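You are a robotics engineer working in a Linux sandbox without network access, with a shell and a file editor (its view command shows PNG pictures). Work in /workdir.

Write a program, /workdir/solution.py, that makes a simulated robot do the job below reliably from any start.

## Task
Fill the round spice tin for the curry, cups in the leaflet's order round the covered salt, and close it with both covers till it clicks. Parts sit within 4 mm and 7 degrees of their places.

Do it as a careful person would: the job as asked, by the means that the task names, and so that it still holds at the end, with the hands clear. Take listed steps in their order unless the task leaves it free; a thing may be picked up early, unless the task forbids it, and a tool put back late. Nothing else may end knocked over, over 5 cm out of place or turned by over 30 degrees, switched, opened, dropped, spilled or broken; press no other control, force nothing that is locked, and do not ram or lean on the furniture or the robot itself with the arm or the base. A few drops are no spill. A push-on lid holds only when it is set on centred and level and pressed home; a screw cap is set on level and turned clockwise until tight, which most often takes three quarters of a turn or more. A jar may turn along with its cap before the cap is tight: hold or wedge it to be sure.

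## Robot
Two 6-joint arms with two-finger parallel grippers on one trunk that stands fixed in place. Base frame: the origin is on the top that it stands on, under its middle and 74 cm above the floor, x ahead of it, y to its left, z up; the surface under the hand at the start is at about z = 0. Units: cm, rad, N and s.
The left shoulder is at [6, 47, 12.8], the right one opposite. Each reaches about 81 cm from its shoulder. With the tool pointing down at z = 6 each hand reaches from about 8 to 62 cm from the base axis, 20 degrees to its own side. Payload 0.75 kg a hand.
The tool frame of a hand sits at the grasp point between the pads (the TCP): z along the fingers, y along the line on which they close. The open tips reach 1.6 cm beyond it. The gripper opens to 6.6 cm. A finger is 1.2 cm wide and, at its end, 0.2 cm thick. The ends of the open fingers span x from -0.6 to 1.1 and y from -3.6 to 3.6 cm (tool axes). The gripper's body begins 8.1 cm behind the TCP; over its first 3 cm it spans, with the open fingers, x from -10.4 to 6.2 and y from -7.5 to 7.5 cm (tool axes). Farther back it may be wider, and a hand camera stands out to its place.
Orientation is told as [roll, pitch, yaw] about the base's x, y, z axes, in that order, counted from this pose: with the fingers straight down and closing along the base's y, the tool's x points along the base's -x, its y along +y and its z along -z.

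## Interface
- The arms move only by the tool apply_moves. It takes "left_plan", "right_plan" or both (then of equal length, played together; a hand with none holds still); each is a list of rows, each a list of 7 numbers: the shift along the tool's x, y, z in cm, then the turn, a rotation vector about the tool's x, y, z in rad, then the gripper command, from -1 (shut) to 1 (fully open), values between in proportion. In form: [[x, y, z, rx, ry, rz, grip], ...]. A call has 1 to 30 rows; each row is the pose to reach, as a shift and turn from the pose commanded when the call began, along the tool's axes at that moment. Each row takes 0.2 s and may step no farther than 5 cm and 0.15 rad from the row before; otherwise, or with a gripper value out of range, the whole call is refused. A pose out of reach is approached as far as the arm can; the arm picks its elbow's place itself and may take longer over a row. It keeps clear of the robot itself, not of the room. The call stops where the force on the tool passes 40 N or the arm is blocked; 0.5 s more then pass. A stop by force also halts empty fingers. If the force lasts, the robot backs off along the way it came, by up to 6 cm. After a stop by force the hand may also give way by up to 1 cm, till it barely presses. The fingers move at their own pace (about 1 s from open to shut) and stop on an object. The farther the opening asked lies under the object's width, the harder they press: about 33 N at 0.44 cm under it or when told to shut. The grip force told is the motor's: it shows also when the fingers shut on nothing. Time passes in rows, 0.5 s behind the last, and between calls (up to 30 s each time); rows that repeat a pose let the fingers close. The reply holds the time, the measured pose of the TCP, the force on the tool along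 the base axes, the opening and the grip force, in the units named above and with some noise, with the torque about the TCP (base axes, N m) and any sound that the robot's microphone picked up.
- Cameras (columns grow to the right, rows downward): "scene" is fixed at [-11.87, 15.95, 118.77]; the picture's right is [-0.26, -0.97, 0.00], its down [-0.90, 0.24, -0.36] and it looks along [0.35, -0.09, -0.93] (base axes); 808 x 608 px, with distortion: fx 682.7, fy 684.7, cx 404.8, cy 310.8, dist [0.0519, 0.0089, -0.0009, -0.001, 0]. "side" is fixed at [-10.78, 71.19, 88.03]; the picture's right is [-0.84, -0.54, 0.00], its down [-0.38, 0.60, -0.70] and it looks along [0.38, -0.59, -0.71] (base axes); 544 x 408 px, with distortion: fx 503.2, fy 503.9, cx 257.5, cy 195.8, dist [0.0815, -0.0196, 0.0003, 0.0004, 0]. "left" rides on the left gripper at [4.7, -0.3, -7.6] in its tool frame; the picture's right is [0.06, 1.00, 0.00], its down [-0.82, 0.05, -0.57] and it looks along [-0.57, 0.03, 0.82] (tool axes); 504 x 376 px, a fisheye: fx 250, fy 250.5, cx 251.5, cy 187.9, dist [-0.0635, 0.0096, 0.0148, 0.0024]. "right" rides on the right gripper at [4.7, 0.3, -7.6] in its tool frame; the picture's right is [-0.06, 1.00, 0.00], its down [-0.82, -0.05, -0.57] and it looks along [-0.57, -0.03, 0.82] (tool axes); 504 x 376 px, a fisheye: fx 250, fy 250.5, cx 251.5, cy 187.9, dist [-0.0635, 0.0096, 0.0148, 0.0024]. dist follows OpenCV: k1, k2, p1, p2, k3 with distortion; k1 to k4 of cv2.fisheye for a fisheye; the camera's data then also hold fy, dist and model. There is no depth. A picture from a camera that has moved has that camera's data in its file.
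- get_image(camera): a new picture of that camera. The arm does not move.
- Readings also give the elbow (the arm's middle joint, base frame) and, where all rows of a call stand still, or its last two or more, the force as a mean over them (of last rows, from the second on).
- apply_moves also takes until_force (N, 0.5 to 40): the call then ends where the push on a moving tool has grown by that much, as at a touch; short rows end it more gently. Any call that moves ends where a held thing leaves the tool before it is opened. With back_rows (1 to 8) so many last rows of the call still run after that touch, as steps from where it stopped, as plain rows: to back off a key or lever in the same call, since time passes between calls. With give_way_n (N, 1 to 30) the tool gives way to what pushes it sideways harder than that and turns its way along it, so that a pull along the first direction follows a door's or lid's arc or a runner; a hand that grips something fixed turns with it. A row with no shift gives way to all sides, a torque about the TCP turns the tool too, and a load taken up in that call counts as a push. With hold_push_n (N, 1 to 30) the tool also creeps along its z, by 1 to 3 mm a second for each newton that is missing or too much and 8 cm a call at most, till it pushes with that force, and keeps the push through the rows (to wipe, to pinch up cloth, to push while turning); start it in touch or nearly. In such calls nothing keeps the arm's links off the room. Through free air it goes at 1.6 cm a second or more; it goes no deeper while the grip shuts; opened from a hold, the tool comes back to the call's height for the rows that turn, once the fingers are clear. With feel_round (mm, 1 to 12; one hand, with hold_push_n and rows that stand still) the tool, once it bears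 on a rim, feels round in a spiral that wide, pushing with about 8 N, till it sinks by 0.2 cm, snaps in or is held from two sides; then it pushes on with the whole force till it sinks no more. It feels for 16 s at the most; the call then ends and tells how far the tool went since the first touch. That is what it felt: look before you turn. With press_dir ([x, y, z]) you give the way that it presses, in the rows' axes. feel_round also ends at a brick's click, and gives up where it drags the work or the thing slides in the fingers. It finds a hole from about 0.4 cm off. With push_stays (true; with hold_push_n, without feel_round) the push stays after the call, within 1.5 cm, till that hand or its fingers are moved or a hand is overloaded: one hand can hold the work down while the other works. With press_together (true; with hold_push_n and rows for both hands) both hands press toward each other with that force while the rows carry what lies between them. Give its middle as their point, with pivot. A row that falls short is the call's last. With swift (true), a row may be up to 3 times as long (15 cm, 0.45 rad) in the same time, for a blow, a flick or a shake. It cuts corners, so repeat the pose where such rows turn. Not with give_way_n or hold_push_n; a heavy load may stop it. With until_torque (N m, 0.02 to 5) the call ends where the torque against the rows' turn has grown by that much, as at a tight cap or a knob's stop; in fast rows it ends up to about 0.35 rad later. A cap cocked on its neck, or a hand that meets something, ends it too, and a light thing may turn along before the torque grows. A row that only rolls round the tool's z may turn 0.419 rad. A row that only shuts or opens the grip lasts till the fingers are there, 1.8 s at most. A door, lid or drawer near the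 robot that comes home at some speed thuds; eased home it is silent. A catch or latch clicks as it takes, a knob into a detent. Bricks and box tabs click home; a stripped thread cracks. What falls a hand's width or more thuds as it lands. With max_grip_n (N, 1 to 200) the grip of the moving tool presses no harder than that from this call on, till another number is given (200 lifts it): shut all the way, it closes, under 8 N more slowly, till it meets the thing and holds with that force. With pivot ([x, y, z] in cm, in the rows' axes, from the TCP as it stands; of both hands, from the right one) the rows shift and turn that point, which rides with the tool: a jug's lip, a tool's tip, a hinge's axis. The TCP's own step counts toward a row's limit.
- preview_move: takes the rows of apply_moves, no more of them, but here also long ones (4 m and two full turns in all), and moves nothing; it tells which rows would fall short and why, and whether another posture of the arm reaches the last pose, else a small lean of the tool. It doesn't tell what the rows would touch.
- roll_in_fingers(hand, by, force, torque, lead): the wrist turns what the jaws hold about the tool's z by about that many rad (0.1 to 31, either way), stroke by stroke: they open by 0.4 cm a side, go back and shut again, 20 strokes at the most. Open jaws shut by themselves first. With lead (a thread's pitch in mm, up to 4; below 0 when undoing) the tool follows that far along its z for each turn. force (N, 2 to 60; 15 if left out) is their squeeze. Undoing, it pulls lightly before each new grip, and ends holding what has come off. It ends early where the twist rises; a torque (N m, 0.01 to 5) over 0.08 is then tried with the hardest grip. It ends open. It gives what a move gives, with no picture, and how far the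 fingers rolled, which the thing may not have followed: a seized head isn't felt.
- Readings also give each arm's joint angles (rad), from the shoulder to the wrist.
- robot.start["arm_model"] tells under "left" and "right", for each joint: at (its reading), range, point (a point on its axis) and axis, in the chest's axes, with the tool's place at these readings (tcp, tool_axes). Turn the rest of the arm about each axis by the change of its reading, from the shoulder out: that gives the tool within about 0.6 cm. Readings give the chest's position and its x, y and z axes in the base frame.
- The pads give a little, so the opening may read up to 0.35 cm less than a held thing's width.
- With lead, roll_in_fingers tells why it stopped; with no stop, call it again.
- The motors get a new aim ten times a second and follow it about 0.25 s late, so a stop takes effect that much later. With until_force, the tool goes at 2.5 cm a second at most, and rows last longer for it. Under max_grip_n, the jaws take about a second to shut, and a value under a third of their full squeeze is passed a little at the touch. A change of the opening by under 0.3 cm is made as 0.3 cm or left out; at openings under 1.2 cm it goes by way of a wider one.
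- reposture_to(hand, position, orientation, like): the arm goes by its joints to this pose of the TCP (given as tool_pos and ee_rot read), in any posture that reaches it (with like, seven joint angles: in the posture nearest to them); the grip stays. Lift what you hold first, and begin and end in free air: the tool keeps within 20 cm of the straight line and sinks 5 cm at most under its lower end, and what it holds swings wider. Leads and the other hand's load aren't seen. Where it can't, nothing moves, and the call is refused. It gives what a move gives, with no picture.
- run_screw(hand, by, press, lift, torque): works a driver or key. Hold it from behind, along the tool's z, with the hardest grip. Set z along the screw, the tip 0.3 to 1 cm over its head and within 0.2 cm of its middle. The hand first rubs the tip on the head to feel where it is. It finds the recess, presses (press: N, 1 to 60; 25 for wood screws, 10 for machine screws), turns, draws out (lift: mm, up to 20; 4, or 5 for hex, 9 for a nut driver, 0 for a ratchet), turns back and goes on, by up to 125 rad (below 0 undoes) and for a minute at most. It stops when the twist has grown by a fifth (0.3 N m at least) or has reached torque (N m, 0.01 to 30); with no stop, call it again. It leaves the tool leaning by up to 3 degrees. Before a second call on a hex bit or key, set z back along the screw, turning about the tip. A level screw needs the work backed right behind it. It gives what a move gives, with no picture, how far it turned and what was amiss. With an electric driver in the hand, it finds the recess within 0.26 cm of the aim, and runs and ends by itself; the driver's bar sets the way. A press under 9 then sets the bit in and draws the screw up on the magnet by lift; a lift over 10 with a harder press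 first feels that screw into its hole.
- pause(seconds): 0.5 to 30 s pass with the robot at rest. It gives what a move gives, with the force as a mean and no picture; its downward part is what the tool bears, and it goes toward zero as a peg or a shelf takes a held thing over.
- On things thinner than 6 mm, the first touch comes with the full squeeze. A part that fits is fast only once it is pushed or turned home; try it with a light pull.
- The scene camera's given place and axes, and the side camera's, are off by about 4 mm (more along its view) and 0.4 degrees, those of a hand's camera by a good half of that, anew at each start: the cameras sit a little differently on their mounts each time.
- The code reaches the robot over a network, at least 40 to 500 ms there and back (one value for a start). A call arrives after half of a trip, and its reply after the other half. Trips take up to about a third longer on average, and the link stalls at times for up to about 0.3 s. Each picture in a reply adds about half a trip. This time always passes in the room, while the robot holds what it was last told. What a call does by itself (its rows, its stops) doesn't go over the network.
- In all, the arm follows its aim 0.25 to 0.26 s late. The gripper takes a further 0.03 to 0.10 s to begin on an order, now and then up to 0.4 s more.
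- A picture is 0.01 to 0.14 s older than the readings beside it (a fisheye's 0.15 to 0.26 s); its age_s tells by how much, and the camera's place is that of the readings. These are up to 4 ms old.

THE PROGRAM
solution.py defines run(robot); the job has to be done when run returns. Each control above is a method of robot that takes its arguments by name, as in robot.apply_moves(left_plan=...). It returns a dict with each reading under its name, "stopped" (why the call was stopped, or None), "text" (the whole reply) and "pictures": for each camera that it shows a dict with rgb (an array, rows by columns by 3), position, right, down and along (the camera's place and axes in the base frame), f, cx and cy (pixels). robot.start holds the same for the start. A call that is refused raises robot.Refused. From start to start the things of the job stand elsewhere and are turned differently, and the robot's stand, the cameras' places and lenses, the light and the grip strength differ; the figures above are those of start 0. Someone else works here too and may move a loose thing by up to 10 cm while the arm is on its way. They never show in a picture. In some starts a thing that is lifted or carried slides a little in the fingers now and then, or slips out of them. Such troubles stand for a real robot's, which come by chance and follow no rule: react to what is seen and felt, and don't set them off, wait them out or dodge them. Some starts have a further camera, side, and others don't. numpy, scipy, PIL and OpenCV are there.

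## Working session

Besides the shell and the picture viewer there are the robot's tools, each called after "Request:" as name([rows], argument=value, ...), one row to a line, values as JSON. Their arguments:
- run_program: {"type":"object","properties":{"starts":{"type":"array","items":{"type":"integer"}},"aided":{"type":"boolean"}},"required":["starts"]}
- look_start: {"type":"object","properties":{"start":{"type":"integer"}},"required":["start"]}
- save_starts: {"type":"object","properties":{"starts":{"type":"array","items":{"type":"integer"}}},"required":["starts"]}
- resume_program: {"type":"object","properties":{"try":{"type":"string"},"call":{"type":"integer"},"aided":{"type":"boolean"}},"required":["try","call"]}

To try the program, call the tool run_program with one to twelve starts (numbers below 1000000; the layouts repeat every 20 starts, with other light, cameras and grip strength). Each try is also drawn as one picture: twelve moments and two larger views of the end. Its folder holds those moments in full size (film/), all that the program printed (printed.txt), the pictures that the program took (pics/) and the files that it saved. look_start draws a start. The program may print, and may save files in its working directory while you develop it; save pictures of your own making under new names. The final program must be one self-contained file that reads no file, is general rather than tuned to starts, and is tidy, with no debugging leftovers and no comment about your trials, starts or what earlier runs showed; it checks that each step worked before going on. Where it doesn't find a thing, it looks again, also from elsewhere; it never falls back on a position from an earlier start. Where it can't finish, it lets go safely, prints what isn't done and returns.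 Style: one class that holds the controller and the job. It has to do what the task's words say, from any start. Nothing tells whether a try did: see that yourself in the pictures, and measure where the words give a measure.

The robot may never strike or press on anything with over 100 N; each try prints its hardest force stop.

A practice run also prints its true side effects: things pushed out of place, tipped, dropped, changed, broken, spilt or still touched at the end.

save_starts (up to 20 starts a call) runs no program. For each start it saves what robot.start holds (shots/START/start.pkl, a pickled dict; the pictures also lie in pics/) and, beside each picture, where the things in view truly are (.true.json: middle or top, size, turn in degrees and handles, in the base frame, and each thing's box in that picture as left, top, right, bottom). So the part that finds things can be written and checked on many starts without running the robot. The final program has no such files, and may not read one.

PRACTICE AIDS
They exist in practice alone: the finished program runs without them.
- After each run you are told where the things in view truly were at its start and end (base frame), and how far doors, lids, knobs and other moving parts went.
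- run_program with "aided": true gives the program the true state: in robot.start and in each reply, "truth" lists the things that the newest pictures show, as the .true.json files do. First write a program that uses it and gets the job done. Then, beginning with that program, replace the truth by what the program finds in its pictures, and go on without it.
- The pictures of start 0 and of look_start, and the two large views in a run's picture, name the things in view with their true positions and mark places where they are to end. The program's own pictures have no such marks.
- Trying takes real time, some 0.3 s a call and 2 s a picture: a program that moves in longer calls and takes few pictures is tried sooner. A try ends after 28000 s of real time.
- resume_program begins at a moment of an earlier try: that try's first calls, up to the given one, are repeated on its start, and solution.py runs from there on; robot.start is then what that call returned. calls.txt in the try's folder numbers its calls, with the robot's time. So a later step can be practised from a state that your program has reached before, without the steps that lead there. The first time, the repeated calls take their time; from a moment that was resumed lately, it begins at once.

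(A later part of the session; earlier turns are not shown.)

```bash
cd /workdir; head -c 28000 src/4_job.py
```

```text
    # ---- Finding things

    def look(self, camera):
        """Take a picture and bring the map, and the pose of a held part, up to date with it."""
        view = self.take(camera)
        for arm in self.arms.values():
            if arm.held:
                if arm is view.arm:
                    self.measure_held(view)
                place, axes = self.tool_pose(arm)
                self.mask(view, project(view, place + self.held_points(arm) @ axes.T))
        return self.digest(view)

    def digest(self, view):
        tin_was = self.place_of(self.tin)
        view.seen, view.missed = self.measure(view)
        view.seen |= self.discover(view, [name for name, thing in self.things.items() if thing.where is None
                                          or thing.where == "table" and name in view.missed])
        view.missed -= view.seen
        if np.linalg.norm(self.place_of(self.tin) - tin_was) > 1.5:
            self.seat_votes, self.seats_read = 0, False
        if TIN in view.seen and view.arm and not self.seats_read:
            self.seat_votes = self.seat_votes + self.seat_pattern(view)
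        if not self.leaflet and not view.arm:
            self.read_leaflet(view)
        return view

    def look_about(self):
        """Yield pictures of the table: first with the arms out of the way, then from many places."""
        self.make_room()
        yield [self.look(camera) for camera in self.fixed_cameras]
        for radius, swing in ((24, 0.8), (24, 1.6), (40, 0.9), (40, 0.2), (24, -0.6), (22, 2.1)):
            for arm in self.arms.values():
                azimuth = -swing * np.sign(arm.shoulder[1])
                self.make_room(arm)
                arm.grip = 1.0
                self.travel(arm, (arm.shoulder * [1, 1, 0] + radius * level(azimuth) + 24 * UP, tool_axes(azimuth, 0)))
                yield [self.look(camera) for camera in [arm.hand] + self.fixed_cameras]

    def look_round(self, spot, arm=None):
        """Pictures of a spot from close by and from three sides, as far as a hand gets there."""
        arm = arm or min(self.arms.values(), key=lambda arm: np.linalg.norm(spot - arm.shoulder))
        points, poses = hand_points(FULLY_OPEN), []
        for swing in sorted(np.arange(-8, 9) * 0.3, key=abs):
            heading = bearing(spot - arm.shoulder) + swing
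            for back in (9, 13, 17, 21):
                pose = spot * [1, 1, 0] - back * level(heading) + 16 * UP, tool_axes(heading, 0.1)
                if self.clearance((pose[0] + points @ pose[1].T)[None]) > 2 and self.posture(arm, pose) is not None:
                    poses.append((swing, pose))
                    break
        if not poses:
            return []
        poses, views = sorted(poses[:7], key=lambda pose: pose[0]), []
        self.make_room(arm)
        arm.grip = 1.0
        for index in (0, len(poses) // 2, -1):
            self.travel(arm, poses[index][1])
            views.append(self.look(arm.hand))
        return views

    def check_round(self, spot, arm=None):
        """Look round a spot and check that the parts there are where they should be."""
        views = self.look_round(spot, arm)
        for thing in self.standing():
            unseen = all(thing.name not in view.seen for view in views)
            missed = unseen and any(thing.name in view.missed for view in views)
            off_seat = thing.where == "tin" and np.linalg.norm(self.state[thing.slot]) > TOLERANCE
            if (missed or off_seat) and np.linalg.norm((self.place_of(thing) - spot)[:2]) < 12:
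                self.lose(thing)
                raise Trouble(f"the {thing.name} is not where it should be")

    def survey(self):
        """Find the parts and read the leaflet."""
        for views in self.look_about():
            if not self.leaflet:
                self.read_leaflet(views[0])
            if self.leaflet and len(self.standing()) == len(self.things):
                break
        if not self.leaflet:
            raise Trouble("the leaflet can't be read")
        self.surveyed = True

    def read_seats(self):
        """See how the tin is turned: by the cups that are in it, or else by the rims of its seats."""
        turned = self.state[self.turn_slot]
        self.reset(self.turn_slot, turned, 0.1)
        self.check_round(self.place_of(self.tin))
        if all(self.things[name].where != "tin" for name in CUPS[1:]):
            if not np.any(self.seat_votes):
                raise Trouble("the tin's seats can't be seen")
            self.reset(self.turn_slot, turned + wrap(6 * (np.radians(self.seat_votes.argmax() / 2) - turned)) / 6, 0.015)
        self.seats_read = True

    def locate(self, thing):
        """Find a part that has been lost, wherever and however it lies."""
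        tried = []
        for views in self.look_about():
            odd = [spot for view in views for spot in self.find_discs(view, CUP.radius, 2.0, 3.4)
                   if self.clearance((spot + UP)[None, None], thing, walk_in=False) > 0.5]
            if thing.lost_at is not None:
                odd = sorted(odd, key=lambda spot: np.linalg.norm(spot - thing.lost_at))[:2] + [thing.lost_at]
            while True:
                spots = [self.place_of(thing)] * (thing.where == "table") + odd + [self.place_of(self.tin)]
                spots = [spot for spot in spots if all(np.linalg.norm((spot - old)[:2]) > 3 for old in tried)]
                if not spots:
                    break
                tried.append(spots[0])
                if self.examine(thing, spots[0]):
                    return
        raise Trouble(f"the {thing.name} is nowhere to be found")

    def examine(self, thing, spot):
        """Look closely for a lost part, and stand it up if it lies askew. Returns whether it was there."""
        views = self.look_round(spot)
        if sum((thing.name in view.seen) - (thing.name in view.missed) for view in views) > 1:
            thing.lost_at = None
            return True
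        if not views or thing is self.tin:
            return False
        score, place, up = self.find_pose(thing, spot, views)
        if score < 0.5:
            return False
        upright, seated = up[2] > np.cos(0.08), np.linalg.norm(place - self.target(thing)) < TOLERANCE
        if upright and seated and (thing.clicked or thing.name not in CLICKING):
            self.put_in_tin(thing)
        elif upright and place[2] < 0.2 and np.linalg.norm(place - self.place_of(self.tin)) > TIN_BORE:
            self.put_on_table(thing, place, 0.2)
        else:
            self.rescue(thing, place, up)
        thing.lost_at = None
        return True

    def make_room(self, arm=None):
        for other in self.arms.values():
            if other is not arm:
                self.park(other)

    def target(self, thing):
        """Where a part belongs."""
        on_salt = thing.name == SALT_COVER and self.things[SALT].where == "tin"
        base = self.place_of(self.things[SALT] if on_salt else self.tin)
        return base * [1, 1, 0] + self.seat_of(thing, self.state) + RESTING_HEIGHT[thing.name] * UP

    # ---- Planning

    @staticmethod
    def grasp_pose(shape, place, heading, lean, shift):
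        """The tool's pose when it holds a part that stands at this place."""
        axes = tool_axes(heading, lean)
        return place + (shape.grasp + 0.4 * abs(np.sin(lean))) * UP + shift * level(heading) - axes @ TIP, axes

    @staticmethod
    def hover_height(thing, place):
        """The height from which a part is let down on this place."""
        return max(CARRY_HEIGHT, ENTRY_HEIGHT[thing.name] + 3.5) if place[2] > 0 else CARRY_HEIGHT

    @staticmethod
    def gap_for(thing, place):
        """How wide the fingers open round a part at this place: between the cups there is little room."""
        return min(thing.shape.width + (0.55 if thing.shape is CUP and place[2] > 0 else 1.6), FULLY_OPEN)

    def best_pose(self, arm, thing, poses, costs, opening, lift):
        """The cost and the index of the best of these grasps; the arm has to reach `lift` above it too."""
        places, axes = np.array([pose[0] for pose in poses]), np.array([pose[1] for pose in poses])
        spare = REACH - np.linalg.norm(places - WRIST * axes[..., 2] + lift * UP - arm.shoulder, axis=1)
        usable = np.flatnonzero(spare > 0)
        if not len(usable):
            return np.inf, 0
        points = hand_points(opening)
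        fingers, body = points[:, 2] > -6, points[:, 2] < -6
        body[0] = True
        points = places[usable, None] + points @ axes[usable].transpose(0, 2, 1)
        near, far = self.clearance(points[:, fingers], thing), self.clearance(points[:, body], thing)
        costs = (costs[usable] + 0.15 * np.maximum(0, 3 - spare[usable]) + 0.3 * np.maximum(0, 1 - near)
                 + 6 * np.maximum(0, 0.3 - near) + np.maximum(0, 1 - far))
        for index in np.argsort(costs):
            if min(near[index], far[index]) > -0.1 and self.posture(arm, poses[usable[index]]) is not None:
                return costs[index], usable[index]
        return np.inf, 0

    def best_heading(self, arm, thing, place, lean, shift):
        """The cost and the heading of the best way to hold an upright part at this place."""
        rolls = np.radians(np.arange(-155, 156, 5))
        headings = bearing(place - arm.shoulder) + rolls
        poses = [self.grasp_pose(thing.shape, place, heading, lean, shift) for heading in headings]
        cost, index = self.best_pose(arm, thing, poses, 0.15 * np.abs(rolls), self.gap_for(thing, place),
                                     self.hover_height(thing, place) - place[2])
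        return cost, headings[index]

    def room_at(self, thing, spots):
        return self.clearance(spots[:, None] + UP, thing, walk_in=False) - thing.shape.radius

    def free_spots(self, thing, arms):
        """Places on the table with room for a part, those nearest to the arms first."""
        spots = box(np.arange(14, 56, 2.5), np.arange(-50, 51, 2.5), [0])
        room = self.room_at(thing, spots)
        reaches = np.array([np.linalg.norm((spots - arm.shoulder)[:, :2], axis=1) for arm in arms])
        costs = 0.1 * np.abs(reaches - 42).max(0) + np.maximum(0, 5 - room)
        return spots[[index for index in np.argsort(costs) if room[index] > 2]]

    def plan(self, thing):
        """The next carry for a part: to its place, or to a spot on the table from where that is easier."""
        known = {}

        def hold(arm, place, lean, shift):
            key = (arm.hand, *place, lean, shift)
            if key not in known:
                known[key] = self.best_heading(arm, thing, place, lean, shift)
            return known[key]

        def best_way(start, goal):
            best, tight = Record(cost=np.inf), thing.name in CUPS[1:] and goal[2] > 0
            for lean, shift, arm in product(LEANS, SHIFTS if tight else [0], self.arms.values()):
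                doubt = sum(way.arm is arm and abs(way.lean - lean) < 0.1 for way in thing.failed)
                cost, headings = 1.5 * abs(lean) + 0.5 * abs(shift) + 0.3 * doubt, []
                for place in (goal, start):
                    if cost < best.cost:
                        more, heading = hold(arm, place, lean, shift)
                        cost, headings = cost + more, headings + [heading]
                if cost < best.cost:
                    best = Record(cost=cost, arm=arm, lean=lean, shift=shift, first=headings[1], last=headings[0],
                                  spot=None)
            return best

        start, goal = self.place_of(thing), self.target(thing)
        way = best_way(start, goal)
        if way.cost > RELAY_COST + 0.5:
            for spot in self.free_spots(thing, self.arms.values())[:4]:
                there = best_way(start, spot)
                there.cost, there.spot = there.cost + best_way(spot, goal).cost + RELAY_COST, spot
                way = min(way, there, key=lambda way: way.cost)
        if way.cost == np.inf:
            raise Trouble(f"neither hand can bring the {thing.name} to its place")
        return way

    def plan_rescue(self, thing, place, up, opening, lift):
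        """The arm and the pose to grip a part that lies askew, so that it can be turned upright."""
        poses, costs, headings = [], [], []
        for heading, lean in product(np.radians(range(0, 360, 10)), np.radians(range(-45, 56, 5))):
            axes = tool_axes(heading, lean)
            skew = axes[:, 1] @ up
            if abs(skew) > 0.3:
                continue
            axes = turn(np.arcsin(skew) * unit(np.cross(up, axes[:, 1]))) @ axes
            slant = slant_of(up @ axes)
            if thing.shape is CUP or abs(slant) < 0.6:
                tip = place + (thing.shape.grasp - 0.5 + 1.1 * np.cos(slant)) * up + 0.6 * axes[:, 2]
                poses.append((tip - axes @ TIP, axes))
                costs.append(abs(skew) + 0.5 * abs(slant) + 2 * abs(slant - np.clip(slant, *LEAN_LIMITS)))
                headings.append(heading)
        ways = []
        for arm in self.arms.values() if poses else ():
            rolls = wrap(np.array(headings) - bearing(place - arm.shoulder))
            ways.append((*self.best_pose(arm, thing, poses, costs + 0.15 * np.abs(rolls), opening, lift), arm))
        cost, index, arm = min(ways, key=lambda way: way[0], default=(np.inf, 0, None))
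        if cost == np.inf:
            raise Trouble(f"the {thing.name} can't be gripped as it lies")
        return arm, poses[index]

    # ---- Handling

    def pick(self, thing, way):
        """Take a part up, looking at it again and again on the way down."""
        arm, shape, planned = way.arm, thing.shape, self.place_of(thing)
        opening = self.gap_for(thing, planned)

        def pose(above):
            return moved(self.grasp_pose(shape, self.place_of(thing), way.first, way.lean, way.shift), above * UP)

        def check():
            if thing.name not in self.look(arm.hand).seen:
                self.lose(thing)
            if thing.where is None or np.linalg.norm(self.place_of(thing) - planned) > 1.5:
                raise Trouble(f"the {thing.name} is not where it was")
            place, axes = pose(0)
            if self.clearance((place + hand_points(opening) @ axes.T)[None], thing) < -0.4:
                raise Trouble(f"something is in the way at the {thing.name}")

        self.make_room(arm)
        arm.grip = self.grip_for(opening)
        self.travel(arm, pose(CARRY_HEIGHT))
        check()
        above = shape.height - shape.grasp + 0.9
        self.glide(arm, pose(above))
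        check()
        self.centre(arm, pose(above), 0.17)
        self.glide(arm, pose(0), pace=1)
        self.centre(arm, pose(0), 0.17)
        check()
        self.lift(arm, thing, self.place_of(thing), UP)

    def rescue(self, thing, place, up):
        """Take up a part that lies askew or on top of something, and stand it on the table."""
        opening, lift = thing.shape.width + 1, max(CARRY_HEIGHT - place[2], 6)
        arm, pose = self.plan_rescue(thing, place, up, opening, lift)
        self.make_room(arm)
        arm.grip = self.grip_for(opening)
        self.travel(arm, moved(pose, lift * UP))
        self.glide(arm, moved(pose, 4 * UP))
        view = self.look(arm.hand)
        agreed, shown = edge_support(view, edge_field(view, 2), thing.name, place[None], up[None], 32)
        if agreed < 0.15 * shown:
            raise Trouble(f"the {thing.name} is not where it was")
        self.centre(arm, moved(pose, 4 * UP), 0.17)
        self.glide(arm, pose, pace=0.8)
        self.centre(arm, pose, 0.17)
        self.lift(arm, thing, place, up)
        self.set_aside(arm)

    def holds(self, arm, thing):
        return abs(self.opening(arm) - thing.shape.width) < 0.5

    def lift(self, arm, thing, place, up):
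        """Shut the fingers on a part that has this place and axis, and raise it."""
        self.set_fingers(arm, 0, max_grip_n=GRIP_FORCE)
        if not self.holds(arm, thing):
            self.lose(thing, place)
            raise Trouble(f"the {thing.name} is not between the fingers")
        tool, axes = self.tool_pose(arm)
        offset, up = (place - tool) @ axes * [1, 0, 1] + TIP * [0, 1, 0], unit(up @ axes * [1, 0, 1])
        arm.held = Record(thing=thing, gripped=(offset, up), offset=offset, up=up, clicks=self.clicks)
        thing.where, thing.clicked = "hand", False
        self.rise(arm)
        self.check_hold(arm)

    def check_hold(self, arm):
        if not self.holds(arm, arm.held.thing):
            raise Trouble(f"the {arm.held.thing.name} has slipped")
        return self.look(arm.hand)

    @staticmethod
    def carrying_lean(arm):
        """The lean at which the held part is upright, or as near to that as the hand can get at the table."""
        return np.clip(slant_of(arm.held.up), *LEAN_LIMITS)

    def holding_pose(self, arm, place, heading):
        """The tool's pose that has the held part standing at this place."""
        axes = tool_axes(heading, self.carrying_lean(arm))
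        lowest = ((self.held_points(arm) - arm.held.offset) @ axes[2]).min()
        return place - axes @ arm.held.offset - lowest * UP, axes

    def held_place(self, arm):
        place, axes = self.tool_pose(arm)
        return place + axes @ arm.held.offset

    def let_go(self, arm):
        """Release the held part at its place on the map, and check that it stays there."""
        thing, arm.held = arm.held.thing, None
        self.set_fingers(arm, self.gap_for(thing, self.place_of(thing)))
        self.rise(arm)
        if thing.name not in self.look(arm.hand).seen:
            self.check_round(self.place_of(thing), arm)

    def set_down(self, arm, spot, heading):
        """Stand the held part on the table."""
        thing = arm.held.thing
        self.travel(arm, self.holding_pose(arm, spot + CARRY_HEIGHT * UP, heading))
        self.check_hold(arm)
        if self.room_at(thing, spot[None]) < 1:
            raise Trouble(f"there is no room for the {thing.name}")
        self.glide(arm, self.holding_pose(arm, spot + 1.2 * UP, heading))
        self.glide(arm, self.holding_pose(arm, spot - 0.1 * UP, heading), pace=0.5, free=False)
        self.put_on_table(thing, self.held_place(arm), 0.3)
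        self.let_go(arm)

    def set_aside(self, arm):
        """Stand the held part wherever there is room."""
        thing = arm.held.thing
        for spot in self.free_spots(thing, [arm])[:60]:
            cost, heading = self.best_heading(arm, thing, spot, self.carrying_lean(arm), 0)
            if cost < 1.5:
                self.set_down(arm, spot, heading)
                return
        raise Trouble(f"there is no room for the {thing.name}")

    def put(self, thing, way):
        """Bring the held part into its place. The arm is most exact in long, straight steps downward."""
        arm, entry, rest = way.arm, ENTRY_HEIGHT[thing.name], RESTING_HEIGHT[thing.name]
        aside = np.zeros(3)

        def pose(height):
            inward = -0.05 * self.seat_of(thing, self.state) * (height > 4)
            return self.holding_pose(arm, self.target(thing) * [1, 1, 0] + height * UP + inward + aside, way.last)

        def miss():
            return np.hypot(*(self.tool_pose(arm)[0] - pose(self.held_place(arm)[2])[0])[:2])

        def shows_tin(view):
            return any(name == TIN or self.things[name].where == "tin" for name in view.seen)

        self.travel(arm, pose(self.hover_height(thing, self.target(thing))))
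        hidden = thing.shape.radius > 5
        found = shows_tin(self.check_hold(arm)) or hidden or any(map(shows_tin, map(self.look, self.fixed_cameras)))
        if not found or not self.seats_read:
            raise Trouble("the tin is not where it was")
        if thing.shape is CUP:
            self.glide(arm, pose(6.7))
            self.centre(arm, pose(6.7), 0.3)
        for attempt in range(7):
            for above in (3.5, 2.1, 0.7):
                if distance(self.tool_pose(arm), pose(entry + above)) > 0.8:
                    self.glide(arm, pose(entry + above))
                    self.check_hold(arm)
            if miss() > (0.14 if thing.name == SALT_COVER else 0.2) + 0.02 * attempt:
                continue
            self.glide(arm, pose(rest + 0.05), pace=0.5, free=False)
            self.bear_down(arm, pose(min(self.held_place(arm)[2], rest + 0.3) - 0.15), 2)
            self.check_hold(arm)
            if self.held_place(arm)[2] < SET_ON_BELOW[thing.name]:
                break
            aside = 0.06 * min(attempt, 4) * level(2.4 * attempt)
        else:
            raise Trouble(f"the {thing.name} does not go in")
        if thing.name in CLICKING:
            self.press(arm)
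        self.put_in_tin(thing)
        self.let_go(arm)

    def press(self, arm):
        """Press the held cover straight down, ever harder, till it clicks."""
        (place, axes), force = self.tool_pose(arm), 3
        while self.clicks == arm.held.clicks and force < 42 and self.reading[arm.hand + "_mean force"][2] < 33:
            force += 4
            place[2] = self.tool_pose(arm)[0][2]
            self.bear_down(arm, (place, axes), force)
        self.bear_down(arm, self.tool_pose(arm), 0)
        if self.clicks == arm.held.clicks:
            raise Trouble(f"the {arm.held.thing.name} does not click")
        arm.held.thing.clicked = True

    # ---- The job

    def install(self, thing):
        """Carry a part to its place, or a step nearer to it."""
        self.look("scene")
        way = self.plan(thing)
        if thing.name in (FLAT_COVER, DOME) and way.spot is None:
            self.check_round(self.place_of(self.tin), way.arm)
        thing.failed.append(way)
        self.pick(thing, way)
        if way.spot is None:
            self.put(thing, way)
        else:
            self.set_down(way.arm, way.spot, way.last)
        thing.failed.pop()

    def recover(self):
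        """After a step has failed: get both hands out of the way, see where everything is and let go."""
        for arm in self.arms.values():
            if arm.held and not self.holds(arm, arm.held.thing):
                self.lose(arm.held.thing, self.held_place(arm))
                arm.held = None
            if not arm.held and arm.grip < -0.99:
                self.set_fingers(arm, self.opening(arm) + 0.6)
            self.rise(arm, 2)
        self.make_room()
        for name in self.look("scene").missed:
            if self.things[name].where == "table":
                self.lose(self.things[name])
        for arm in self.arms.values():
            if arm.held:
                self.set_aside(arm)

    def left_to_do(self):
        order = (SALT, *(self.leaflet.order if self.leaflet else CUPS[1:]), SALT_COVER, FLAT_COVER, DOME)
        return [name for name in order if self.things[name].where != "tin"]

    def step(self):
        """Do the next thing that is needed."""
        lost = [thing for thing in self.things.values() if thing.where is None or thing.lost_at is not None]
        if self.upset:
            self.recover()
            self.upset = False
        elif not self.surveyed:
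            self.survey()
        elif lost:
            self.locate(max(lost, key=lambda thing: thing is self.tin))
        elif not self.seats_read:
            self.read_seats()
        else:
            self.install(self.things[self.left_to_do()[0]])

    def note(self, trouble):
        print(trouble)

    def work(self):
        for camera in self.fixed_cameras + list(HANDS):
            self.digest(self.make_view(camera, self.robot.start["pictures"][camera]))
        troubles = Counter()
        for _ in range(80):
            if not self.left_to_do() or max(troubles.values(), default=0) > 3:
                break
            try:
                self.step()
            except Trouble as trouble:
                self.note(trouble)
                troubles[str(trouble)] += 1
                self.upset = True
        self.finish()

    def finish(self):
        """Leave the hands empty and clear of the tin, and tell how things stand."""
        for _ in range(3):
            try:
                if self.upset:
                    self.recover()
                self.make_room()
                break
            except Trouble as trouble:
                self.note(trouble)
                self.upset = True
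        left = self.left_to_do()
        print(f"Not done. Not in place: {', '.join(left)}." if left else "The tin is filled and has clicked shut.")


def run(robot):
    SpiceTinJob(robot).work()
```

```bash
cd /workdir; tail -c +28001 src/4_job.py; cat dev/build.sh dev/debug.py
```

```text
#!/bin/bash
# build.sh [extra files...]
cd /workdir; cat src/1_head.py > tmp/sol.py; echo >> tmp/sol.py; cat src/2_model.py src/3_motion.py src/4_job.py "$@" >> tmp/sol.py; python -c "import ast;ast.parse(open('tmp/sol.py').read())" && cp tmp/sol.py solution.py


# ======== practice only ========
import copy, pickle, traceback, time as _time
np.set_printoptions(precision=2, suppress=True, linewidth=220)
_NM = {'round spice tin': TIN, 'flat inner cover': FLAT_COVER}


class Recorder:
    def __init__(s, robot):
        s.robot, s.start, s.Refused, s.calls, s.n = robot, robot.start, getattr(robot, 'Refused', Exception), [], 0

    def __getattr__(s, name):
        def call(**kw):
            r = getattr(s.robot, name)(**kw)
            s.n += 1
            k = dict(r)
            k['pictures'] = {c: {**p, 'rgb': cv2.imencode('.png', p['rgb'])[1]} for c, p in r.get('pictures', {}).items()}
            s.calls.append((name, kw, k)); s.last = r
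            return r
        return call


class Debug(SpiceTinJob):
    out = []
    snaps = {}
    truth = {}
    washeld = set()

    def note(s, t):
        s.log('TROUBLE', t); print('T', s.robot.n, str(t)[-90:].replace('; the commanded pose is now the measured one', '')[:50])

    def bear_down(s, arm, pose, force):
        super().bear_down(arm, pose, force)
        s.log('  bear', force, s.held_place(arm) - s.target(arm.held.thing), 'F', s.reading[arm.hand + '_mean force'])

    def log(s, *a):
        s.out.append(f'{s.robot.n:4d} {s.reading["time_s"]:6.1f} ' + ' '.join(str(x) for x in a))

    def send(s, arm, rows, **o):
        super().send(arm, rows, **o)
        ex = [l for l in s.reading['text'].split('\n') if not l.startswith(('left_', 'right_', 'chest', 'time_s', 'left joints', 'right joints'))]
        if ex or o: s.log('   TEXT', o, ex, s.reading['stopped'])

    def follow(s, arm, poses, *a, **o):
        p0 = s.tool_pose(arm)[0]
        r = super().follow(arm, poses, *a, **o)
        p, R = s.tool_pose(arm); h = arm.hand
        s.log('  fine' if o.get('fine') else '  move', h[0], len(poses), 'by', poses[-1][0] - p0, 'err', p - poses[-1][0], np.degrees(turn_vector(R @ poses[-1][1].T)).round(1),
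              'F', np.array(s.reading.get(h + '_mean force', s.reading[h + '_contact_force'])).round(0), 'op', s.opening(arm), 'b', (arm.bias * 1000).round().astype(int))
        return r

    def set_fingers(s, arm, opening, **o):
        p0 = s.tool_pose(arm)[0]
        super().set_fingers(arm, opening, **o)
        s.log('  fingers', round(opening, 2), '->', s.opening(arm), s.reading[arm.hand + '_grasp_force'], 'shift', s.tool_pose(arm)[0] - p0)

    def look(s, camera):
        arm = s.arms.get(camera)
        p0 = s.tool_pose(arm)[0] if arm else 0
        snap = copy.deepcopy({k: x for k, x in s.__dict__.items() if k not in ('robot', 'out', 'snaps', 'reading')})
        v = super().look(camera)
        s.snaps[s.robot.n] = snap
        t = ''
        T = s.robot.last.get('truth') or []
        T = T['things'] if isinstance(T, dict) else T
        T = {_NM.get(x['name'], x['name'].replace(' cup', '')): x for x in T}
        if arm:
            p, R = s.tool_pose(arm); t = f'inn {p - p0}'
            if arm.held:
                h = arm.held; up = R @ h.up
                t += f' HELD 1.00{" SLID" * bool(np.linalg.norm(h.offset - h.gripped[0]) > .3)} off {h.offset} at {p + R @ h.offset} tilt {np.degrees(up[:2]).round(1)}'
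                if h.thing.name in T:
                    x = T[h.thing.name]; t += f' true {x["centre"][:2]} {x["foot_top_z"]} {x["tilt"]}'
        for k, x in T.items():
            old = s.truth.get(k)
            if old and k in s.things and s.things[k].where != 'hand' and k not in s.washeld and (np.linalg.norm(np.array(x['centre']) - old['centre']) > 0.6 or abs(x['tilt'] - old['tilt']) > 3): s.log('MOVED', k, old['centre'], x['centre'], x['tilt'], old['yaw'], x['yaw'])
            if k in s.washeld and s.things[k].where != 'hand': s.log('   RELEASED', k, x['centre'], x['foot_top_z'], 'tilt', x['tilt'], 'tin', s.truth[TIN]['centre'] if TIN in s.truth else ''); s.washeld.discard(k)
            s.truth[k] = x
        s.washeld |= {k for k, x in s.things.items() if x.where == 'hand'}
        s.log(' look', camera, len(v.seen), 'missed %s' % v.missed if v.missed else '', t)
        return v

    def pick(s, thing, way):
        s.log('PICK', thing.name, s.place_of(thing), way.arm.hand, 'cost %.1f lean %.0f shift %.2f head %.0f' % (way.cost, np.degrees(way.lean), way.shift, np.degrees(way.first)), 'RELAY %s' % way.spot if way.spot is not None else '')
        return super().pick(thing, way)

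    def rise(s, arm, *a):
        if arm.held: s.washeld.add(arm.held.thing.name)
        return super().rise(arm, *a)

    def find_pose(s, thing, spot, views):
        r = super().find_pose(thing, spot, views); x = s.truth.get(thing.name, {})
        s.log('POSE', thing.name, 'at', spot[:2], 'score %.2f' % r[0], 'mid', r[1] + r[2] * thing.shape.body / 2, 'up', r[2], 'tilt %.0f' % np.degrees(np.arccos(r[2][2])), 'true', x.get('centre'), x.get('tilt'))
        return r

    def plan_rescue(s, thing, place, up, *a):
        arm, pose = super().plan_rescue(thing, place, up, *a)
        s.log('RESCUE', thing.name, arm.hand, 'slant %.0f' % np.degrees(slant_of(up @ pose[1])), 'tool z', pose[1][:, 2]); return arm, pose

    def examine(s, thing, spot):
        r = super().examine(thing, spot); s.log('EXAMINED', thing.name, spot[:2], r, thing.where); return r

    def read_seats(s):
        super().read_seats(); s.log('SEATS %.1f' % np.degrees(s.state[s.turn_slot]), 'true', (s.truth[TIN]['yaw'] + 60) % 60 - 30 if TIN in s.truth else '')

    def put(s, thing, way, *a):
        s.log('PUT', thing.name, s.target(thing), 'head %.0f' % np.degrees(way.last))
        r = super().put(thing, way, *a)
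        s.log('DONE', thing.name, 'off', s.place_of(thing) - s.target(thing), 'turn %.1f' % np.degrees(s.state[s.turn_slot]), (s.truth[TIN]['yaw'] + 60) % 60 - 30 if TIN in s.truth else '')
        return r


def run(robot):
    rec = Recorder(robot)
    job = Debug(rec); job.out = []
    t0 = _time.process_time()
    try:
        job.work()
    except Exception:
        job.log(traceback.format_exc()); print(traceback.format_exc()[-500:])
    finally:
        print('calls', rec.n, 'time', job.reading['time_s'], 'cpu %.0f' % (_time.process_time() - t0))
        open('log.txt', 'w').write('\n'.join(job.out) + '\n')
        if type(robot).__name__ != 'Replay': pickle.dump((robot.start, rec.calls), open('rec.pkl', 'wb')); pickle.dump(job.snaps, open('snaps.pkl', 'wb'))
```

```bash
cd /workdir; sed -n 288,315p src/2_model.py; grep -n -B3 -A3 "meet" runs/014_start17/log.txt | cut -c1-260 | head -70; cat dev/t_self.py dev/x_self.py
```

```text
            seen &= ~crosses
        return seen

    def against_table(self, view, points):
        """Which points have the table for their background, and not the leaflet."""
        if not self.leaflet:
            return np.ones(len(points), bool)
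        ground = view.place + (points - view.place) * view.place[2] / (view.place[2] - points[:, 2:])
        local = (ground - self.leaflet.place) @ turn(self.leaflet.yaw * UP)
        return (local[:, 0] < -1) | (np.abs(local[:, 1]) > LEAFLET.half_width + 5)

    def fit_map(self, view, things):
        """Fit the filter's unknowns to the rings of these parts in one picture.

        Returns the state, its covariance and, for each part in view, the share of its ring that fits.
        """
        size = len(self.state)
        prior = np.zeros((size + len(things),) * 2)
        prior[:size, :size] = np.linalg.inv(self.covariance)
        prior[size:, size:] = np.eye(len(things)) / 0.3 ** 2
        change, covariance, reaches, shares = np.zeros(len(prior)), self.covariance, {}, {}
        camera = self.camera_jacobian(view, self.state)
        for _ in range(7):
            state = self.state + change[:size]
            view.place, view.axes = self.camera_pose(view, state)
            rows, misses, weights, scales = [], [], [], []
            for index, thing in enumerate(things):
                count = 120 if thing.shape.radius > 5 else 48
198- 168  258.7  look left 1  inn [-0.    0.   -0.03]
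199- 169  261.2   move l 7 by [-0.04  0.04 -6.6 ] err [-0.01  0.02 -0.07] [-0.2 -0.1  0.1] F [ 1. -0.  4.] op 6.6 b [ -9   2  -4  15  10 -20]
200- 170  261.2  look left 1  inn [-0.01 -0.02 -0.08]
201: 171  262.6    TEXT {} ["left hand out of reach, approached as far as the arm can: row 3 (row 3: the arm would meet the robot's body; short by 0.6 cm and 0.0 rad)"] None
202- 171  262.6 TROUBLE the left hand fell short of its goal
203- 172  265.4   move l 9 by [0.   0.   7.31] err [-0.07  0.28 -0.11] [ 0.3  0.3 -0.2] F [-1. -1. -5.] op 6.6 b [ -8   7 -11  11   6 -13]
204- 173  269.4   move l 15 by [21.15 20.3  10.09] err [ 0.14 -0.06 -0.27] [-1.7  0.5 -0.4] F [-5. -2. -4.] op 6.6 b [ 11  -7  -9 -16   3  14]
--
210- 178  278.1   move l 7 by [-0.31 -0.03 -6.6 ] err [-0.02 -0.22  0.09] [ 0.1 -0.3  0. ] F [-1. -1.  4.] op 6.6 b [ -7   4  -2  13   4 -15]
211- 179  278.1  look left 1  inn [-0.05  0.03  0.03]
212- 180  279.6   fine l 1 by [0.07 0.19 0.  ] err [ 0.01  0.05 -0.16] [0.3 0.  0. ] F [-0. -2.  2.] op 6.6 b [ -7  -3  -4  13   7 -15]
213: 181  280.9    TEXT {} ["left hand out of reach, approached as far as the arm can: row 4 (row 4: the arm would meet the robot's body; short by 0.5 cm and 0.0 rad)"] None
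214- 181  280.9 TROUBLE the left hand fell short of its goal
215- 182  283.7   move l 9 by [0.   0.   7.38] err [-0.05  0.27 -0.32] [0.1 0.4 0. ] F [ 1. -1. -5.] op 6.6 b [ -1   1 -17   8  14  -8]
216- 183  287.7   move l 15 by [21.21 20.31 10.31] err [-0.   -0.01 -0.14] [-1.4  0.3 -0.4] F [-5. -1. -4.] op 6.6 b [ 18  -6 -17 -16  10  18]
--
228- 194  304.0   fine l 1 by [0.01 0.24 0.  ] err [ 0.04 -0.26  0.15] [-0.4 -0.1  0.1] F [-0. -4. -3.] op 6.6 b [ -6  -4  -1   8  13 -19]
229- 195  305.2   fine l 1 by [-0.04  0.26  0.  ] err [ 0.03 -0.21  0.03] [-0.4 -0.  -0. ] F [ 0. -6. -1.] op 6.6 b [ -5  -6   2   7  18 -17]
230- 196  306.4   fine l 1 by [-0.03  0.21  0.  ] err [ 0.04 -0.03  0.08] [-0.  0. -0.] F [ 1. -7. -1.] op 6.6 b [ -2  -6   5   7  15 -15]
231: 197  307.6    TEXT {} ["left hand out of reach, approached as far as the arm can: row 3 (row 3: the arm would meet the robot's body; short by 1.2 cm and 0.017 rad)"] None
232- 197  307.6 TROUBLE the left hand fell short of its goal
233- 198  310.1   move l 8 by [0.   0.   6.43] err [-0.09  0.46 -0.07] [ 0.6 -0.  -0. ] F [ 0. -1. -5.] op 6.6 b [ -7   3  -3   8   3 -18]
234- 199  314.1   move l 15 by [21.19 19.59 10.05] err [ 0.02 -0.01 -0.62] [-1.8  0.7 -0.5] F [-5. -1. -4.] op 6.6 b [ 16 -10 -13 -20   8  15]
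--
239- 203  321.2  look left 1  inn [ 0.02 -0.01  0.01]
240- 204  323.9   move l 7 by [-0.23  0.6  -6.9 ] err [0.13 0.01 0.07] [-0.5 -0.3 -0.4] F [ 0. -0.  4.] op 6.6 b [ -2   1   3  11  12 -13]
241- 205  323.9  look left 1  inn [-0.01  0.01  0.  ]
242: 206  325.4    TEXT {} ["left hand out of reach, approached as far as the arm can: row 4 (row 4: the arm would meet the robot's body; short by 0.5 cm and 0.0 rad)"] None
243- 206  325.4 TROUBLE the left hand fell short of its goal
244- 207  328.2   move l 9 by [0.  0.  7.4] err [-0.1   0.25 -0.21] [0.6 0.1 0.3] F [ 1. -1. -5.] op 6.6 b [ -5  -1  -4   9   9 -20]
245- 208  332.2   move l 15 by [21.26 20.31 10.2 ] err [-0.35 -0.1  -0.45] [-1.9  0.6 -0.3] F [-5. -1. -4.] op 6.6 b [ 19  -1 -20 -21   7  10]
import pickle,re
exec(open('/workdir/tmp/sol.py').read().replace('def run(robot)','def run_(robot)'))
o=pickle.load(open('/workdir/runs/012_start1/self.pkl','rb'))
start=pickle.load(open('/workdir/shots/1/start.pkl','rb'))
job=SpiceTinJob(Record(start=start)); arm=job.arms['left']; P=hand_points(6.6)
for kind,az,lean,roll,t in o:
    m=re.search(r'row (\d+): ([^;]*)',t)
    if not m: print(kind,az,lean,roll,t[:60]); continue
    k=int(m[1])-2; a=np.radians(az)
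    if kind=='sh': r=24-.5*k; p=arm.shoulder*[1,1,0]+r*level(a)+3.8*UP; R=tool_axes(a+np.radians(roll),np.radians(lean)); c=arm.shoulder
    else: r=20-.5*k; p=r*level(a)+3.8*UP; R=tool_axes(bearing(12*level(a)-arm.shoulder)+np.radians(roll),0); c=np.zeros(3)
    Q=p+P@R.T; d=np.linalg.norm((Q-c)[:,:2],axis=1); i=d.argmin()
    print(kind,az,lean,roll,'r',r,m[2][-14:],'mine %.1f'%job.clearance(Q[None])[0],'nearest %.1f'%d[i],'z %.1f'%Q[i,2],P[i].round(1),job.posture(arm,(p,R)) is not None)

def run(robot):
    import pickle, re
    job = SpiceTinJob(robot); arm = job.arms['left']; out = []
    def preview(poses):
        place, axes = arm.command
        rows = [np.r_[(p - place) @ axes, turn_vector(axes.T @ R), 1].tolist() for p, R in poses]
        return robot.preview_move(left_plan=rows)['text']
    job.travel(arm, (np.array([20, 25, 20.]), tool_axes(-1.0, 0)))
    for az in (-90, -20, -130):
        for lean in (-20, -10, 0, 10):
            for roll in (0, 45, -45, 90, -90, 135, -135):
                if az != -90 and lean in (-20, 10): continue
                a = np.radians(az); R = tool_axes(a + np.radians(roll), np.radians(lean))
                rs = np.arange(24, 10, -0.5)
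                poses = [(arm.shoulder * [1, 1, 0] + r * level(a) + 3.8 * UP, R) for r in rs]
                try: t = preview([moved(poses[0], 12 * UP)] + poses)
                except robot.Refused as e: t = 'REFUSED ' + str(e)
                out.append(('sh', az, lean, roll, t))
    for az in (0, 45, 90):
        for roll in (0, 60, -60, 120, -120):
            a = np.radians(az); rs = np.arange(20, 6, -0.5)
            h = bearing(12 * level(a) - arm.shoulder); R = tool_axes(h + np.radians(roll), 0)
            poses = [(r * level(a) + 3.8 * UP, R) for r in rs]
            try: t = preview([moved(poses[0], 12 * UP)] + poses)
            except robot.Refused as e: t = 'REFUSED ' + str(e)
            out.append(('pole', az, 0, roll, t))
    pickle.dump(out, open('self.pkl', 'wb'))
```

```bash
cd /workdir; grep -l "meet the" runs/*/log.txt; cat dev/t_plan.py dev/truthjob.py dev/resume.py dev/replay.py; nproc
```

```text
runs/011_start1/log.txt
runs/011_start3/log.txt
runs/014_start16/log.txt
runs/014_start17/log.txt
exec(open('dev/truthjob.py').read())
for s in map(int,sys.argv[1:]):
    job,T=truthjob(s); tin=job.place_of(job.things[TIN]); out=[]; t0=time.time()
    for n in (*CUPS,SALT_COVER,FLAT_COVER,DOME):
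        th=job.things[n]
        if th.where is None: out.append('?'); job.put_in_tin(th); continue
        for k in range(3):
            try: w=job.plan(th)
            except Trouble: out.append('XXX'); break
            out.append('%.1f%s%d%s'%(w.cost,w.arm.hand[0],round(np.degrees(w.lean)),'>' if w.spot is not None else ''))
            if w.spot is None: break
            job.put_on_table(th,w.spot,.1)
        job.put_in_tin(th)
    print(s,tin[:2].round(),' '.join(out).replace('> ','>'),'%.0fs'%(time.time()-t0),flush=True)
import pickle,json,sys,time
exec(open('/workdir/tmp/sol.py').read())
np.set_printoptions(precision=2,suppress=True,linewidth=190)
NM={'round spice tin':TIN,'flat inner cover':FLAT_COVER}
nm=lambda n:NM.get(n,n.replace(' cup',''))
def truthjob(s):
    st=pickle.load(open(f'/workdir/shots/{s}/start.pkl','rb')); job=SpiceTinJob(Record(start=st)); T={}
    for cn in st['pictures']: T.update({nm(t['name']):t for t in json.load(open(f'/workdir/shots/{s}/pics/000_{cn}.true.json'))['things']})
    for n,t in T.items():
        if n in job.things: job.put_on_table(job.things[n],np.r_[t['centre'][:2],0],.1)
    if 'leaflet' in T:
        a=np.radians(T['leaflet']['yaw']+90); c=np.r_[T['leaflet']['centre'][:2],0]-9.9*level(a)
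    else: a=0;c=np.array([61.4,8.8,0])
    job.leaflet=Record(place=c,yaw=a,order=list(CUPS[1:]))
    angle=np.radians((T[TIN]['yaw']+30)%60); angle-=np.pi/3*round(angle/(np.pi/3))
    job.state[job.turn_slot]=angle
    return job,T
"""resume.py RUNDIR LOOKCALL experiment.py : builds solution.py for resume_program at call LOOKCALL-1 (experiment defines experiment(job))"""
import sys,pickle,base64,zlib,subprocess
run,n,exp=sys.argv[1],int(sys.argv[2]),sys.argv[3]
subprocess.run(['/workdir/dev/build.sh','dev/debug.py'])
snap=pickle.load(open(run+'/snaps.pkl','rb'))[n]
blob=base64.b64encode(zlib.compress(pickle.dumps(snap))).decode()
src=open('/workdir/tmp/sol.py').read()+open(exp).read()+f'''

def run(robot):
    import base64, zlib
    rec = Recorder(robot); rec.n = {n-1}
    job = Debug.__new__(Debug); job.__dict__.update(pickle.loads(zlib.decompress(base64.b64decode("{blob}"))))
    job.robot, job.reading, job.out = rec, robot.start, []
    for t in job.things.values(): t.shape = SHAPES[t.name]
    try: experiment(job)
    except Exception: job.log(traceback.format_exc()); print(traceback.format_exc()[-500:])
    finally:
        open('log.txt', 'w').write('\\n'.join(job.out) + '\\n'); pickle.dump((robot.start, rec.calls), open('rec.pkl', 'wb')); pickle.dump(job.snaps, open('snaps.pkl', 'wb'))
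'''
open('/workdir/solution.py','w').write(src); print('resume at call',n-1)
"""replay.py RUNDIR [call numbers to draw...]: feeds the recorded replies to the current (or own, with OWN=1) program; draws overlays"""
import sys,os,pickle
run=sys.argv[1]; want=[int(x) for x in sys.argv[2:]]
exec(open(run+'/solution.py' if os.environ.get('OWN') else '/workdir/tmp/sol.py').read().replace('def run(robot)','def run_(robot)'))
sys.path.insert(0,'/workdir/dev'); import plt
class End(BaseException): pass
class Replay:
    class Refused(Exception): pass
    def __init__(s): s.start,s.calls=pickle.load(open(run+'/rec.pkl','rb')); s.n=0; s.last=s.start
    def __getattr__(s,name):
        def call(**kw):
            if s.n>=len(s.calls) or (want and s.n>=max(want)): raise End()
            nm_,k,r=s.calls[s.n]
            if nm_!=name or k.get('camera')!=kw.get('camera'): print('diverged at',s.n+1,nm_,name); raise End()
            s.n+=1; r=dict(r); r['pictures']={c:{**p,'rgb':cv2.imdecode(p['rgb'],-1)} for c,p in r['pictures'].items()}; s.last=r
            return r
        return call
ims=[]
def overlay(job,v,tag):
    S=int(os.environ.get('S',2)); rgb=job.robot.last['pictures'][v.camera]['rgb']
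    im=cv2.resize(np.ascontiguousarray(rgb[...,::-1]),None,fx=S,fy=S,interpolation=cv2.INTER_CUBIC)
    im=(255*(im/255)**.75).astype(np.uint8)
    def dots(px,col):
        for p in px: cv2.circle(im,(int((p[0]+.5)*S),int((p[1]+.5)*S)),1,col,-1)
    for t in job.standing():
        P=job.place_of(t)+circle(*t.shape.ring,48); px=project(v,P); ok=job.in_sight(v,P,t)
        dots(px[ok],(0,255,0) if t.name in v.seen else (0,0,255) if t.name in v.missed else (255,255,0))
    if v.arm and v.arm.held:
        h=v.arm.held; p,R=job.tool_pose(v.arm); dots(project(v,p+job.held_points(v.arm)@R.T),(255,0,255))
    im=cv2.resize(im,(504*S,376*S)); cv2.putText(im,tag,(3,16),0,.6,(0,255,255),1); ims.append(im)
class R(Debug):
    def look(s,camera,*a,**k):
        v=super().look(camera,*a,**k)
        if s.robot.n in want: overlay(s,v,str(s.robot.n)); print(s.out[-1])
        return v
if __name__=='__main__':
    job=R(Replay()); job.out=[]
    try: job.work()
    except End: pass
    except Exception: print(traceback.format_exc()[-400:])
    open('/workdir/tmp/replay.txt','w').write('\n'.join(job.out)+'\n')
    if ims: plt.grid(ims,min(len(ims),int(os.environ.get('C',2))),'/workdir/tmp/a.png')
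2
```

```bash
cd /workdir; dev/build.sh; python dev/t_self.py 2>&1 | head -120; grep -h "meet the" runs/011_start1/log.txt runs/011_start3/log.txt runs/014_start16/log.txt | cut -c1-220
```

```text
sh -90 -20 0 r 11.5 e robot's body mine -2.0 nearest 7.8 z 12.2 [ 6.3  0.  -6.6] True
sh -90 -20 45 r 13.5 e robot's body mine -0.6 nearest 9.2 z 12.2 [ 3.4  7.7 -7.7] True
sh -90 -20 -45 r 15.0 e robot's body mine 0.7 nearest 10.5 z 12.2 [ 3.4 -7.7 -7.7] True
sh -90 -20 90 r 16.0 e robot's body mine -1.5 nearest 8.3 z 12.2 [ 3.4  7.7 -7.7] True
sh -90 -20 -90 r 16.5 e robot's body mine -1.0 nearest 8.8 z 12.2 [ 3.4 -7.7 -7.7] True
sh -90 -20 135 r 17.5 e robot's body mine -3.1 nearest 6.7 z 14.9 [ -3.4   7.7 -13. ] True
sh -90 -20 -135 r 17.0 e robot's body mine -3.1 nearest 6.2 z 14.9 [ -3.4  -7.7 -13. ] True
sh -90 -10 0 r 12.0 e robot's body mine -2.9 nearest 6.9 z 11.4 [ 6.3  0.  -6.6] True
sh -90 -10 45 r 14.0 e robot's body mine -1.6 nearest 8.2 z 12.0 [ 3.4  7.7 -7.7] True
sh -90 -10 -45 r 16.0 e robot's body mine 0.2 nearest 10.0 z 12.0 [ 3.4 -7.7 -7.7] True
sh -90 -10 90 r 16.5 e robot's body mine -0.9 nearest 8.9 z 17.2 [  3.4   7.7 -13. ] True
sh -90 -10 -90 r 16.5 e robot's body mine -0.9 nearest 8.9 z 17.2 [  3.4  -7.7 -13. ] True
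sh -90 -10 135 r 17.0 e robot's body mine -2.0 nearest 7.7 z 16.0 [ -3.4   7.7 -13. ] True
sh -90 -10 -135 r 16.0 e robot's body mine -2.3 nearest 6.8 z 16.0 [ -3.4  -7.7 -13. ] True
sh -90 0 0 r 13.0 e robot's body mine -3.1 nearest 6.7 z 10.4 [ 6.3  0.  -6.6] True
sh -90 0 45 r 15.0 e robot's body mine -2.0 nearest 7.8 z 11.5 [ 3.4  7.7 -7.7] True
sh -90 0 -45 r 16.5 e robot's body mine -0.6 nearest 9.2 z 11.5 [ 3.4 -7.7 -7.7] True
sh -90 0 90 r 16.5 e robot's body mine -1.0 nearest 8.8 z 11.5 [ 0.   7.7 -7.7] True
sh -90 0 -90 r 16.5 e robot's body mine -1.0 nearest 8.8 z 11.5 [ 0.  -7.7 -7.7] True
sh -90 0 135 r 16.5 e robot's body mine -0.6 nearest 9.2 z 11.5 [-3.4  7.7 -7.7] True
sh -90 0 -135 r 15.0 e robot's body mine -2.0 nearest 7.8 z 11.5 [-3.4 -7.7 -7.7] True
sh -90 10 0 r 14.0 e robot's body mine -3.6 nearest 6.2 z 11.6 [ 6.3  0.  -9. ] True
sh -90 10 45 r 16.0 e robot's body mine -2.3 nearest 6.8 z 16.0 [  3.4   7.7 -13. ] True
sh -90 10 -45 r 17.0 e robot's body mine -2.0 nearest 7.7 z 16.0 [  3.4  -7.7 -13. ] True
sh -90 10 90 r 16.5 e robot's body mine -0.9 nearest 8.9 z 17.2 [ -3.4   7.7 -13. ] True
sh -90 10 -90 r 16.5 e robot's body mine -0.9 nearest 8.9 z 17.2 [ -3.4  -7.7 -13. ] True
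sh -90 10 135 r 15.5 e robot's body mine -1.0 nearest 8.8 z 16.1 [-11.    2.4 -10.5] True
sh -90 10 -135 r 14.0 e robot's body mine -2.0 nearest 7.6 z 16.1 [-11.   -2.4 -10.5] True
sh -20 -10 0 r 11.5 e robot's body mine -3.4 nearest 6.4 z 11.4 [ 6.3  0.  -6.6] True
sh -20 -10 45 r 14.5 e robot's body mine -1.2 nearest 8.6 z 12.0 [ 3.4  7.7 -7.7] True
sh -20 -10 -45 r 15.5 e robot's body mine -0.3 nearest 9.5 z 12.0 [ 3.4 -7.7 -7.7] True
sh -20 -10 90 r 16.5 e robot's body mine -0.9 nearest 8.9 z 17.2 [  3.4   7.7 -13. ] True
sh -20 -10 -90 r 16.5 e robot's body mine -0.9 nearest 8.9 z 17.2 [  3.4  -7.7 -13. ] True
sh -20 -10 135 r 17.5 e robot's body mine -1.6 nearest 8.2 z 16.0 [ -3.4   7.7 -13. ] True
sh -20 -10 -135 r 17.0 e robot's body mine -2.0 nearest 7.7 z 16.0 [ -3.4  -7.7 -13. ] True
sh -20 0 0 r 12.5 e robot's body mine -3.6 nearest 6.2 z 10.4 [ 6.3  0.  -6.6] True
sh -20 0 45 r 16.0 e robot's body mine -1.1 nearest 8.7 z 11.5 [ 3.4  7.7 -7.7] True
sh -20 0 -45 r 16.5 e robot's body mine -0.6 nearest 9.2 z 11.5 [ 3.4 -7.7 -7.7] True
sh -20 0 90 r 16.5 e robot's body mine -1.0 nearest 8.8 z 11.5 [ 0.   7.7 -7.7] True
sh -20 0 -90 r 16.5 e robot's body mine -1.0 nearest 8.8 z 11.5 [ 0.  -7.7 -7.7] True
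sh -20 0 135 r 16.5 e robot's body mine -0.6 nearest 9.2 z 11.5 [-3.4  7.7 -7.7] True
sh -20 0 -135 r 15.5 e robot's body mine -1.6 nearest 8.2 z 11.5 [-3.4 -7.7 -7.7] True
sh -130 -10 0 r 14.5 e robot's body mine -0.4 nearest 9.4 z 11.4 [ 6.3  0.  -6.6] True
sh -130 -10 45 r 16.0 e robot's body mine 0.2 nearest 10.0 z 12.0 [ 3.4  7.7 -7.7] True
sh -130 -10 -45 r 16.0 e robot's body mine 0.2 nearest 10.0 z 12.0 [ 3.4 -7.7 -7.7] True
sh -130 -10 90 r 16.5 e robot's body mine -0.9 nearest 8.9 z 17.2 [  3.4   7.7 -13. ] True
sh -130 -10 -90 r 17.0 e robot's body mine -0.4 nearest 9.4 z 17.2 [  3.4  -7.7 -13. ] True
sh -130 -10 135 r 17.0 e robot's body mine -2.0 nearest 7.7 z 16.0 [ -3.4   7.7 -13. ] True
sh -130 -10 -135 r 24.5  the shoulder) mine 5.4 nearest 15.2 z 16.0 [ -3.4  -7.7 -13. ] True
sh -130 0 0 r 15.5 e robot's body mine -0.6 nearest 9.2 z 10.4 [ 6.3  0.  -6.6] True
sh -130 0 45 r 17.0 e robot's body mine -0.2 nearest 9.6 z 11.5 [ 3.4  7.7 -7.7] True
sh -130 0 -45 r 16.5 e robot's body mine -0.6 nearest 9.2 z 11.5 [ 3.4 -7.7 -7.7] True
sh -130 0 90 r 16.5 e robot's body mine -1.0 nearest 8.8 z 11.5 [ 0.   7.7 -7.7] True
sh -130 0 -90 r 17.0 e robot's body mine -0.5 nearest 9.3 z 11.5 [ 0.  -7.7 -7.7] True
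sh -130 0 135 r 16.0 e robot's body mine -1.1 nearest 8.7 z 11.5 [-3.4  7.7 -7.7] True
sh -130 0 -135 r 24.5  the shoulder) mine 6.4 nearest 16.2 z 14.3 [-11.   -2.4 -10.5] True
pole 0 0 0 r 20.5  the other arm mine 7.3 nearest 12.7 z 11.5 [ 3.4 -7.7 -7.7] True
pole 0 0 60 r 20.5  the other arm mine 8.6 nearest 14.3 z 10.4 [ 6.3 -1.2 -6.6] True
pole 0 0 -60 r 20.5  the other arm mine 7.0 nearest 11.3 z 14.3 [-11.   -2.4 -10.5] True
pole 0 0 120 r 20.5  the other arm mine 8.3 nearest 13.7 z 11.5 [ 3.4  7.7 -7.7] True
pole 0 0 -120 r 20.5  the other arm mine 5.9 nearest 9.6 z 14.3 [-11.    2.4 -10.5] True
pole 45 0 0 r 8.5 e robot's body mine -1.8 nearest 2.3 z 11.5 [-3.4 -5.8 -7.7] True
pole 45 0 60 r 9.5 e robot's body mine -2.2 nearest 1.3 z 11.5 [ 3.4 -7.7 -7.7] True
pole 45 0 -60 r 11.5 e robot's body mine -2.7 nearest 0.3 z 14.3 [-11.    2.4 -10.5] True
pole 45 0 120 r 7.0 e robot's body mine -2.4 nearest 0.6 z 10.4 [ 6.3 -1.2 -6.6] True
pole 45 0 -120 r 9.0 e robot's body mine -2.3 nearest 1.0 z 11.5 [-3.4  7.7 -7.7] True
pole 90 0 0 r 13.0 e robot's body mine -1.2 nearest 1.8 z 14.3 [-11.    2.4 -10.5] True
pole 90 0 60 r 9.0 e robot's body mine -1.5 nearest 2.5 z 11.5 [-3.4 -7.7 -7.7] True
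pole 90 0 -60 r 9.5 e robot's body mine -1.8 nearest 1.2 z 11.5 [-3.4  7.7 -7.7] True
pole 90 0 120 r 9.5 e robot's body mine -2.2 nearest 1.2 z 11.5 [ 3.4 -7.7 -7.7] True
pole 90 0 -120 r 9.0 e robot's body mine -1.9 nearest 2.5 z 11.5 [ 3.4  7.7 -7.7] True
  36   69.6    TEXT {} ["left hand out of reach, approached as far as the arm can: row 6 (row 6: the arm would meet the robot's body; short by 0.9 cm and 0.0 rad)"] None
  38   71.3    TEXT {} ["left hand out of reach, approached as far as the arm can: row 1 (row 1: the arm would meet the robot's body; short by 0.5 cm and 0.017 rad)"] None
  39   72.6    TEXT {} ["left hand out of reach, approached as far as the arm can: row 2 (row 2: the arm would meet the robot's body; short by 0.6 cm and 0.0 rad)"] None
  46   86.6    TEXT {} ["left hand out of reach, approached as far as the arm can: row 3 (row 3: the arm would meet the robot's body; short by 0.3 cm and 0.0 rad)"] None
 250  376.7    TEXT {} ["right hand out of reach, approached as far as the arm can: row 4 (row 4: the arm would meet the robot's body; short by 0.4 cm and 0.0 rad)"] None
 251  377.7    TEXT {} ["right hand out of reach, approached as far as the arm can: row 2 (row 2: the arm would meet the robot's body; short by 0.5 cm and 0.0 rad)"] None
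 252  378.9    TEXT {} ["right hand out of reach, approached as far as the arm can: row 3 (row 3: the arm would meet the robot's body; short by 0.4 cm and 0.0 rad)"] None
 253  380.3    TEXT {} ["right hand out of reach, approached as far as the arm can: row 4 (row 4: the arm would meet the robot's body; short by 0.3 cm and 0.0 rad)"] None
  72  139.4    TEXT {} ["left hand out of reach, approached as far as the arm can: row 1 (row 1: the arm would meet the robot's body; short by 0.3 cm and 0.0 rad)"] None
```

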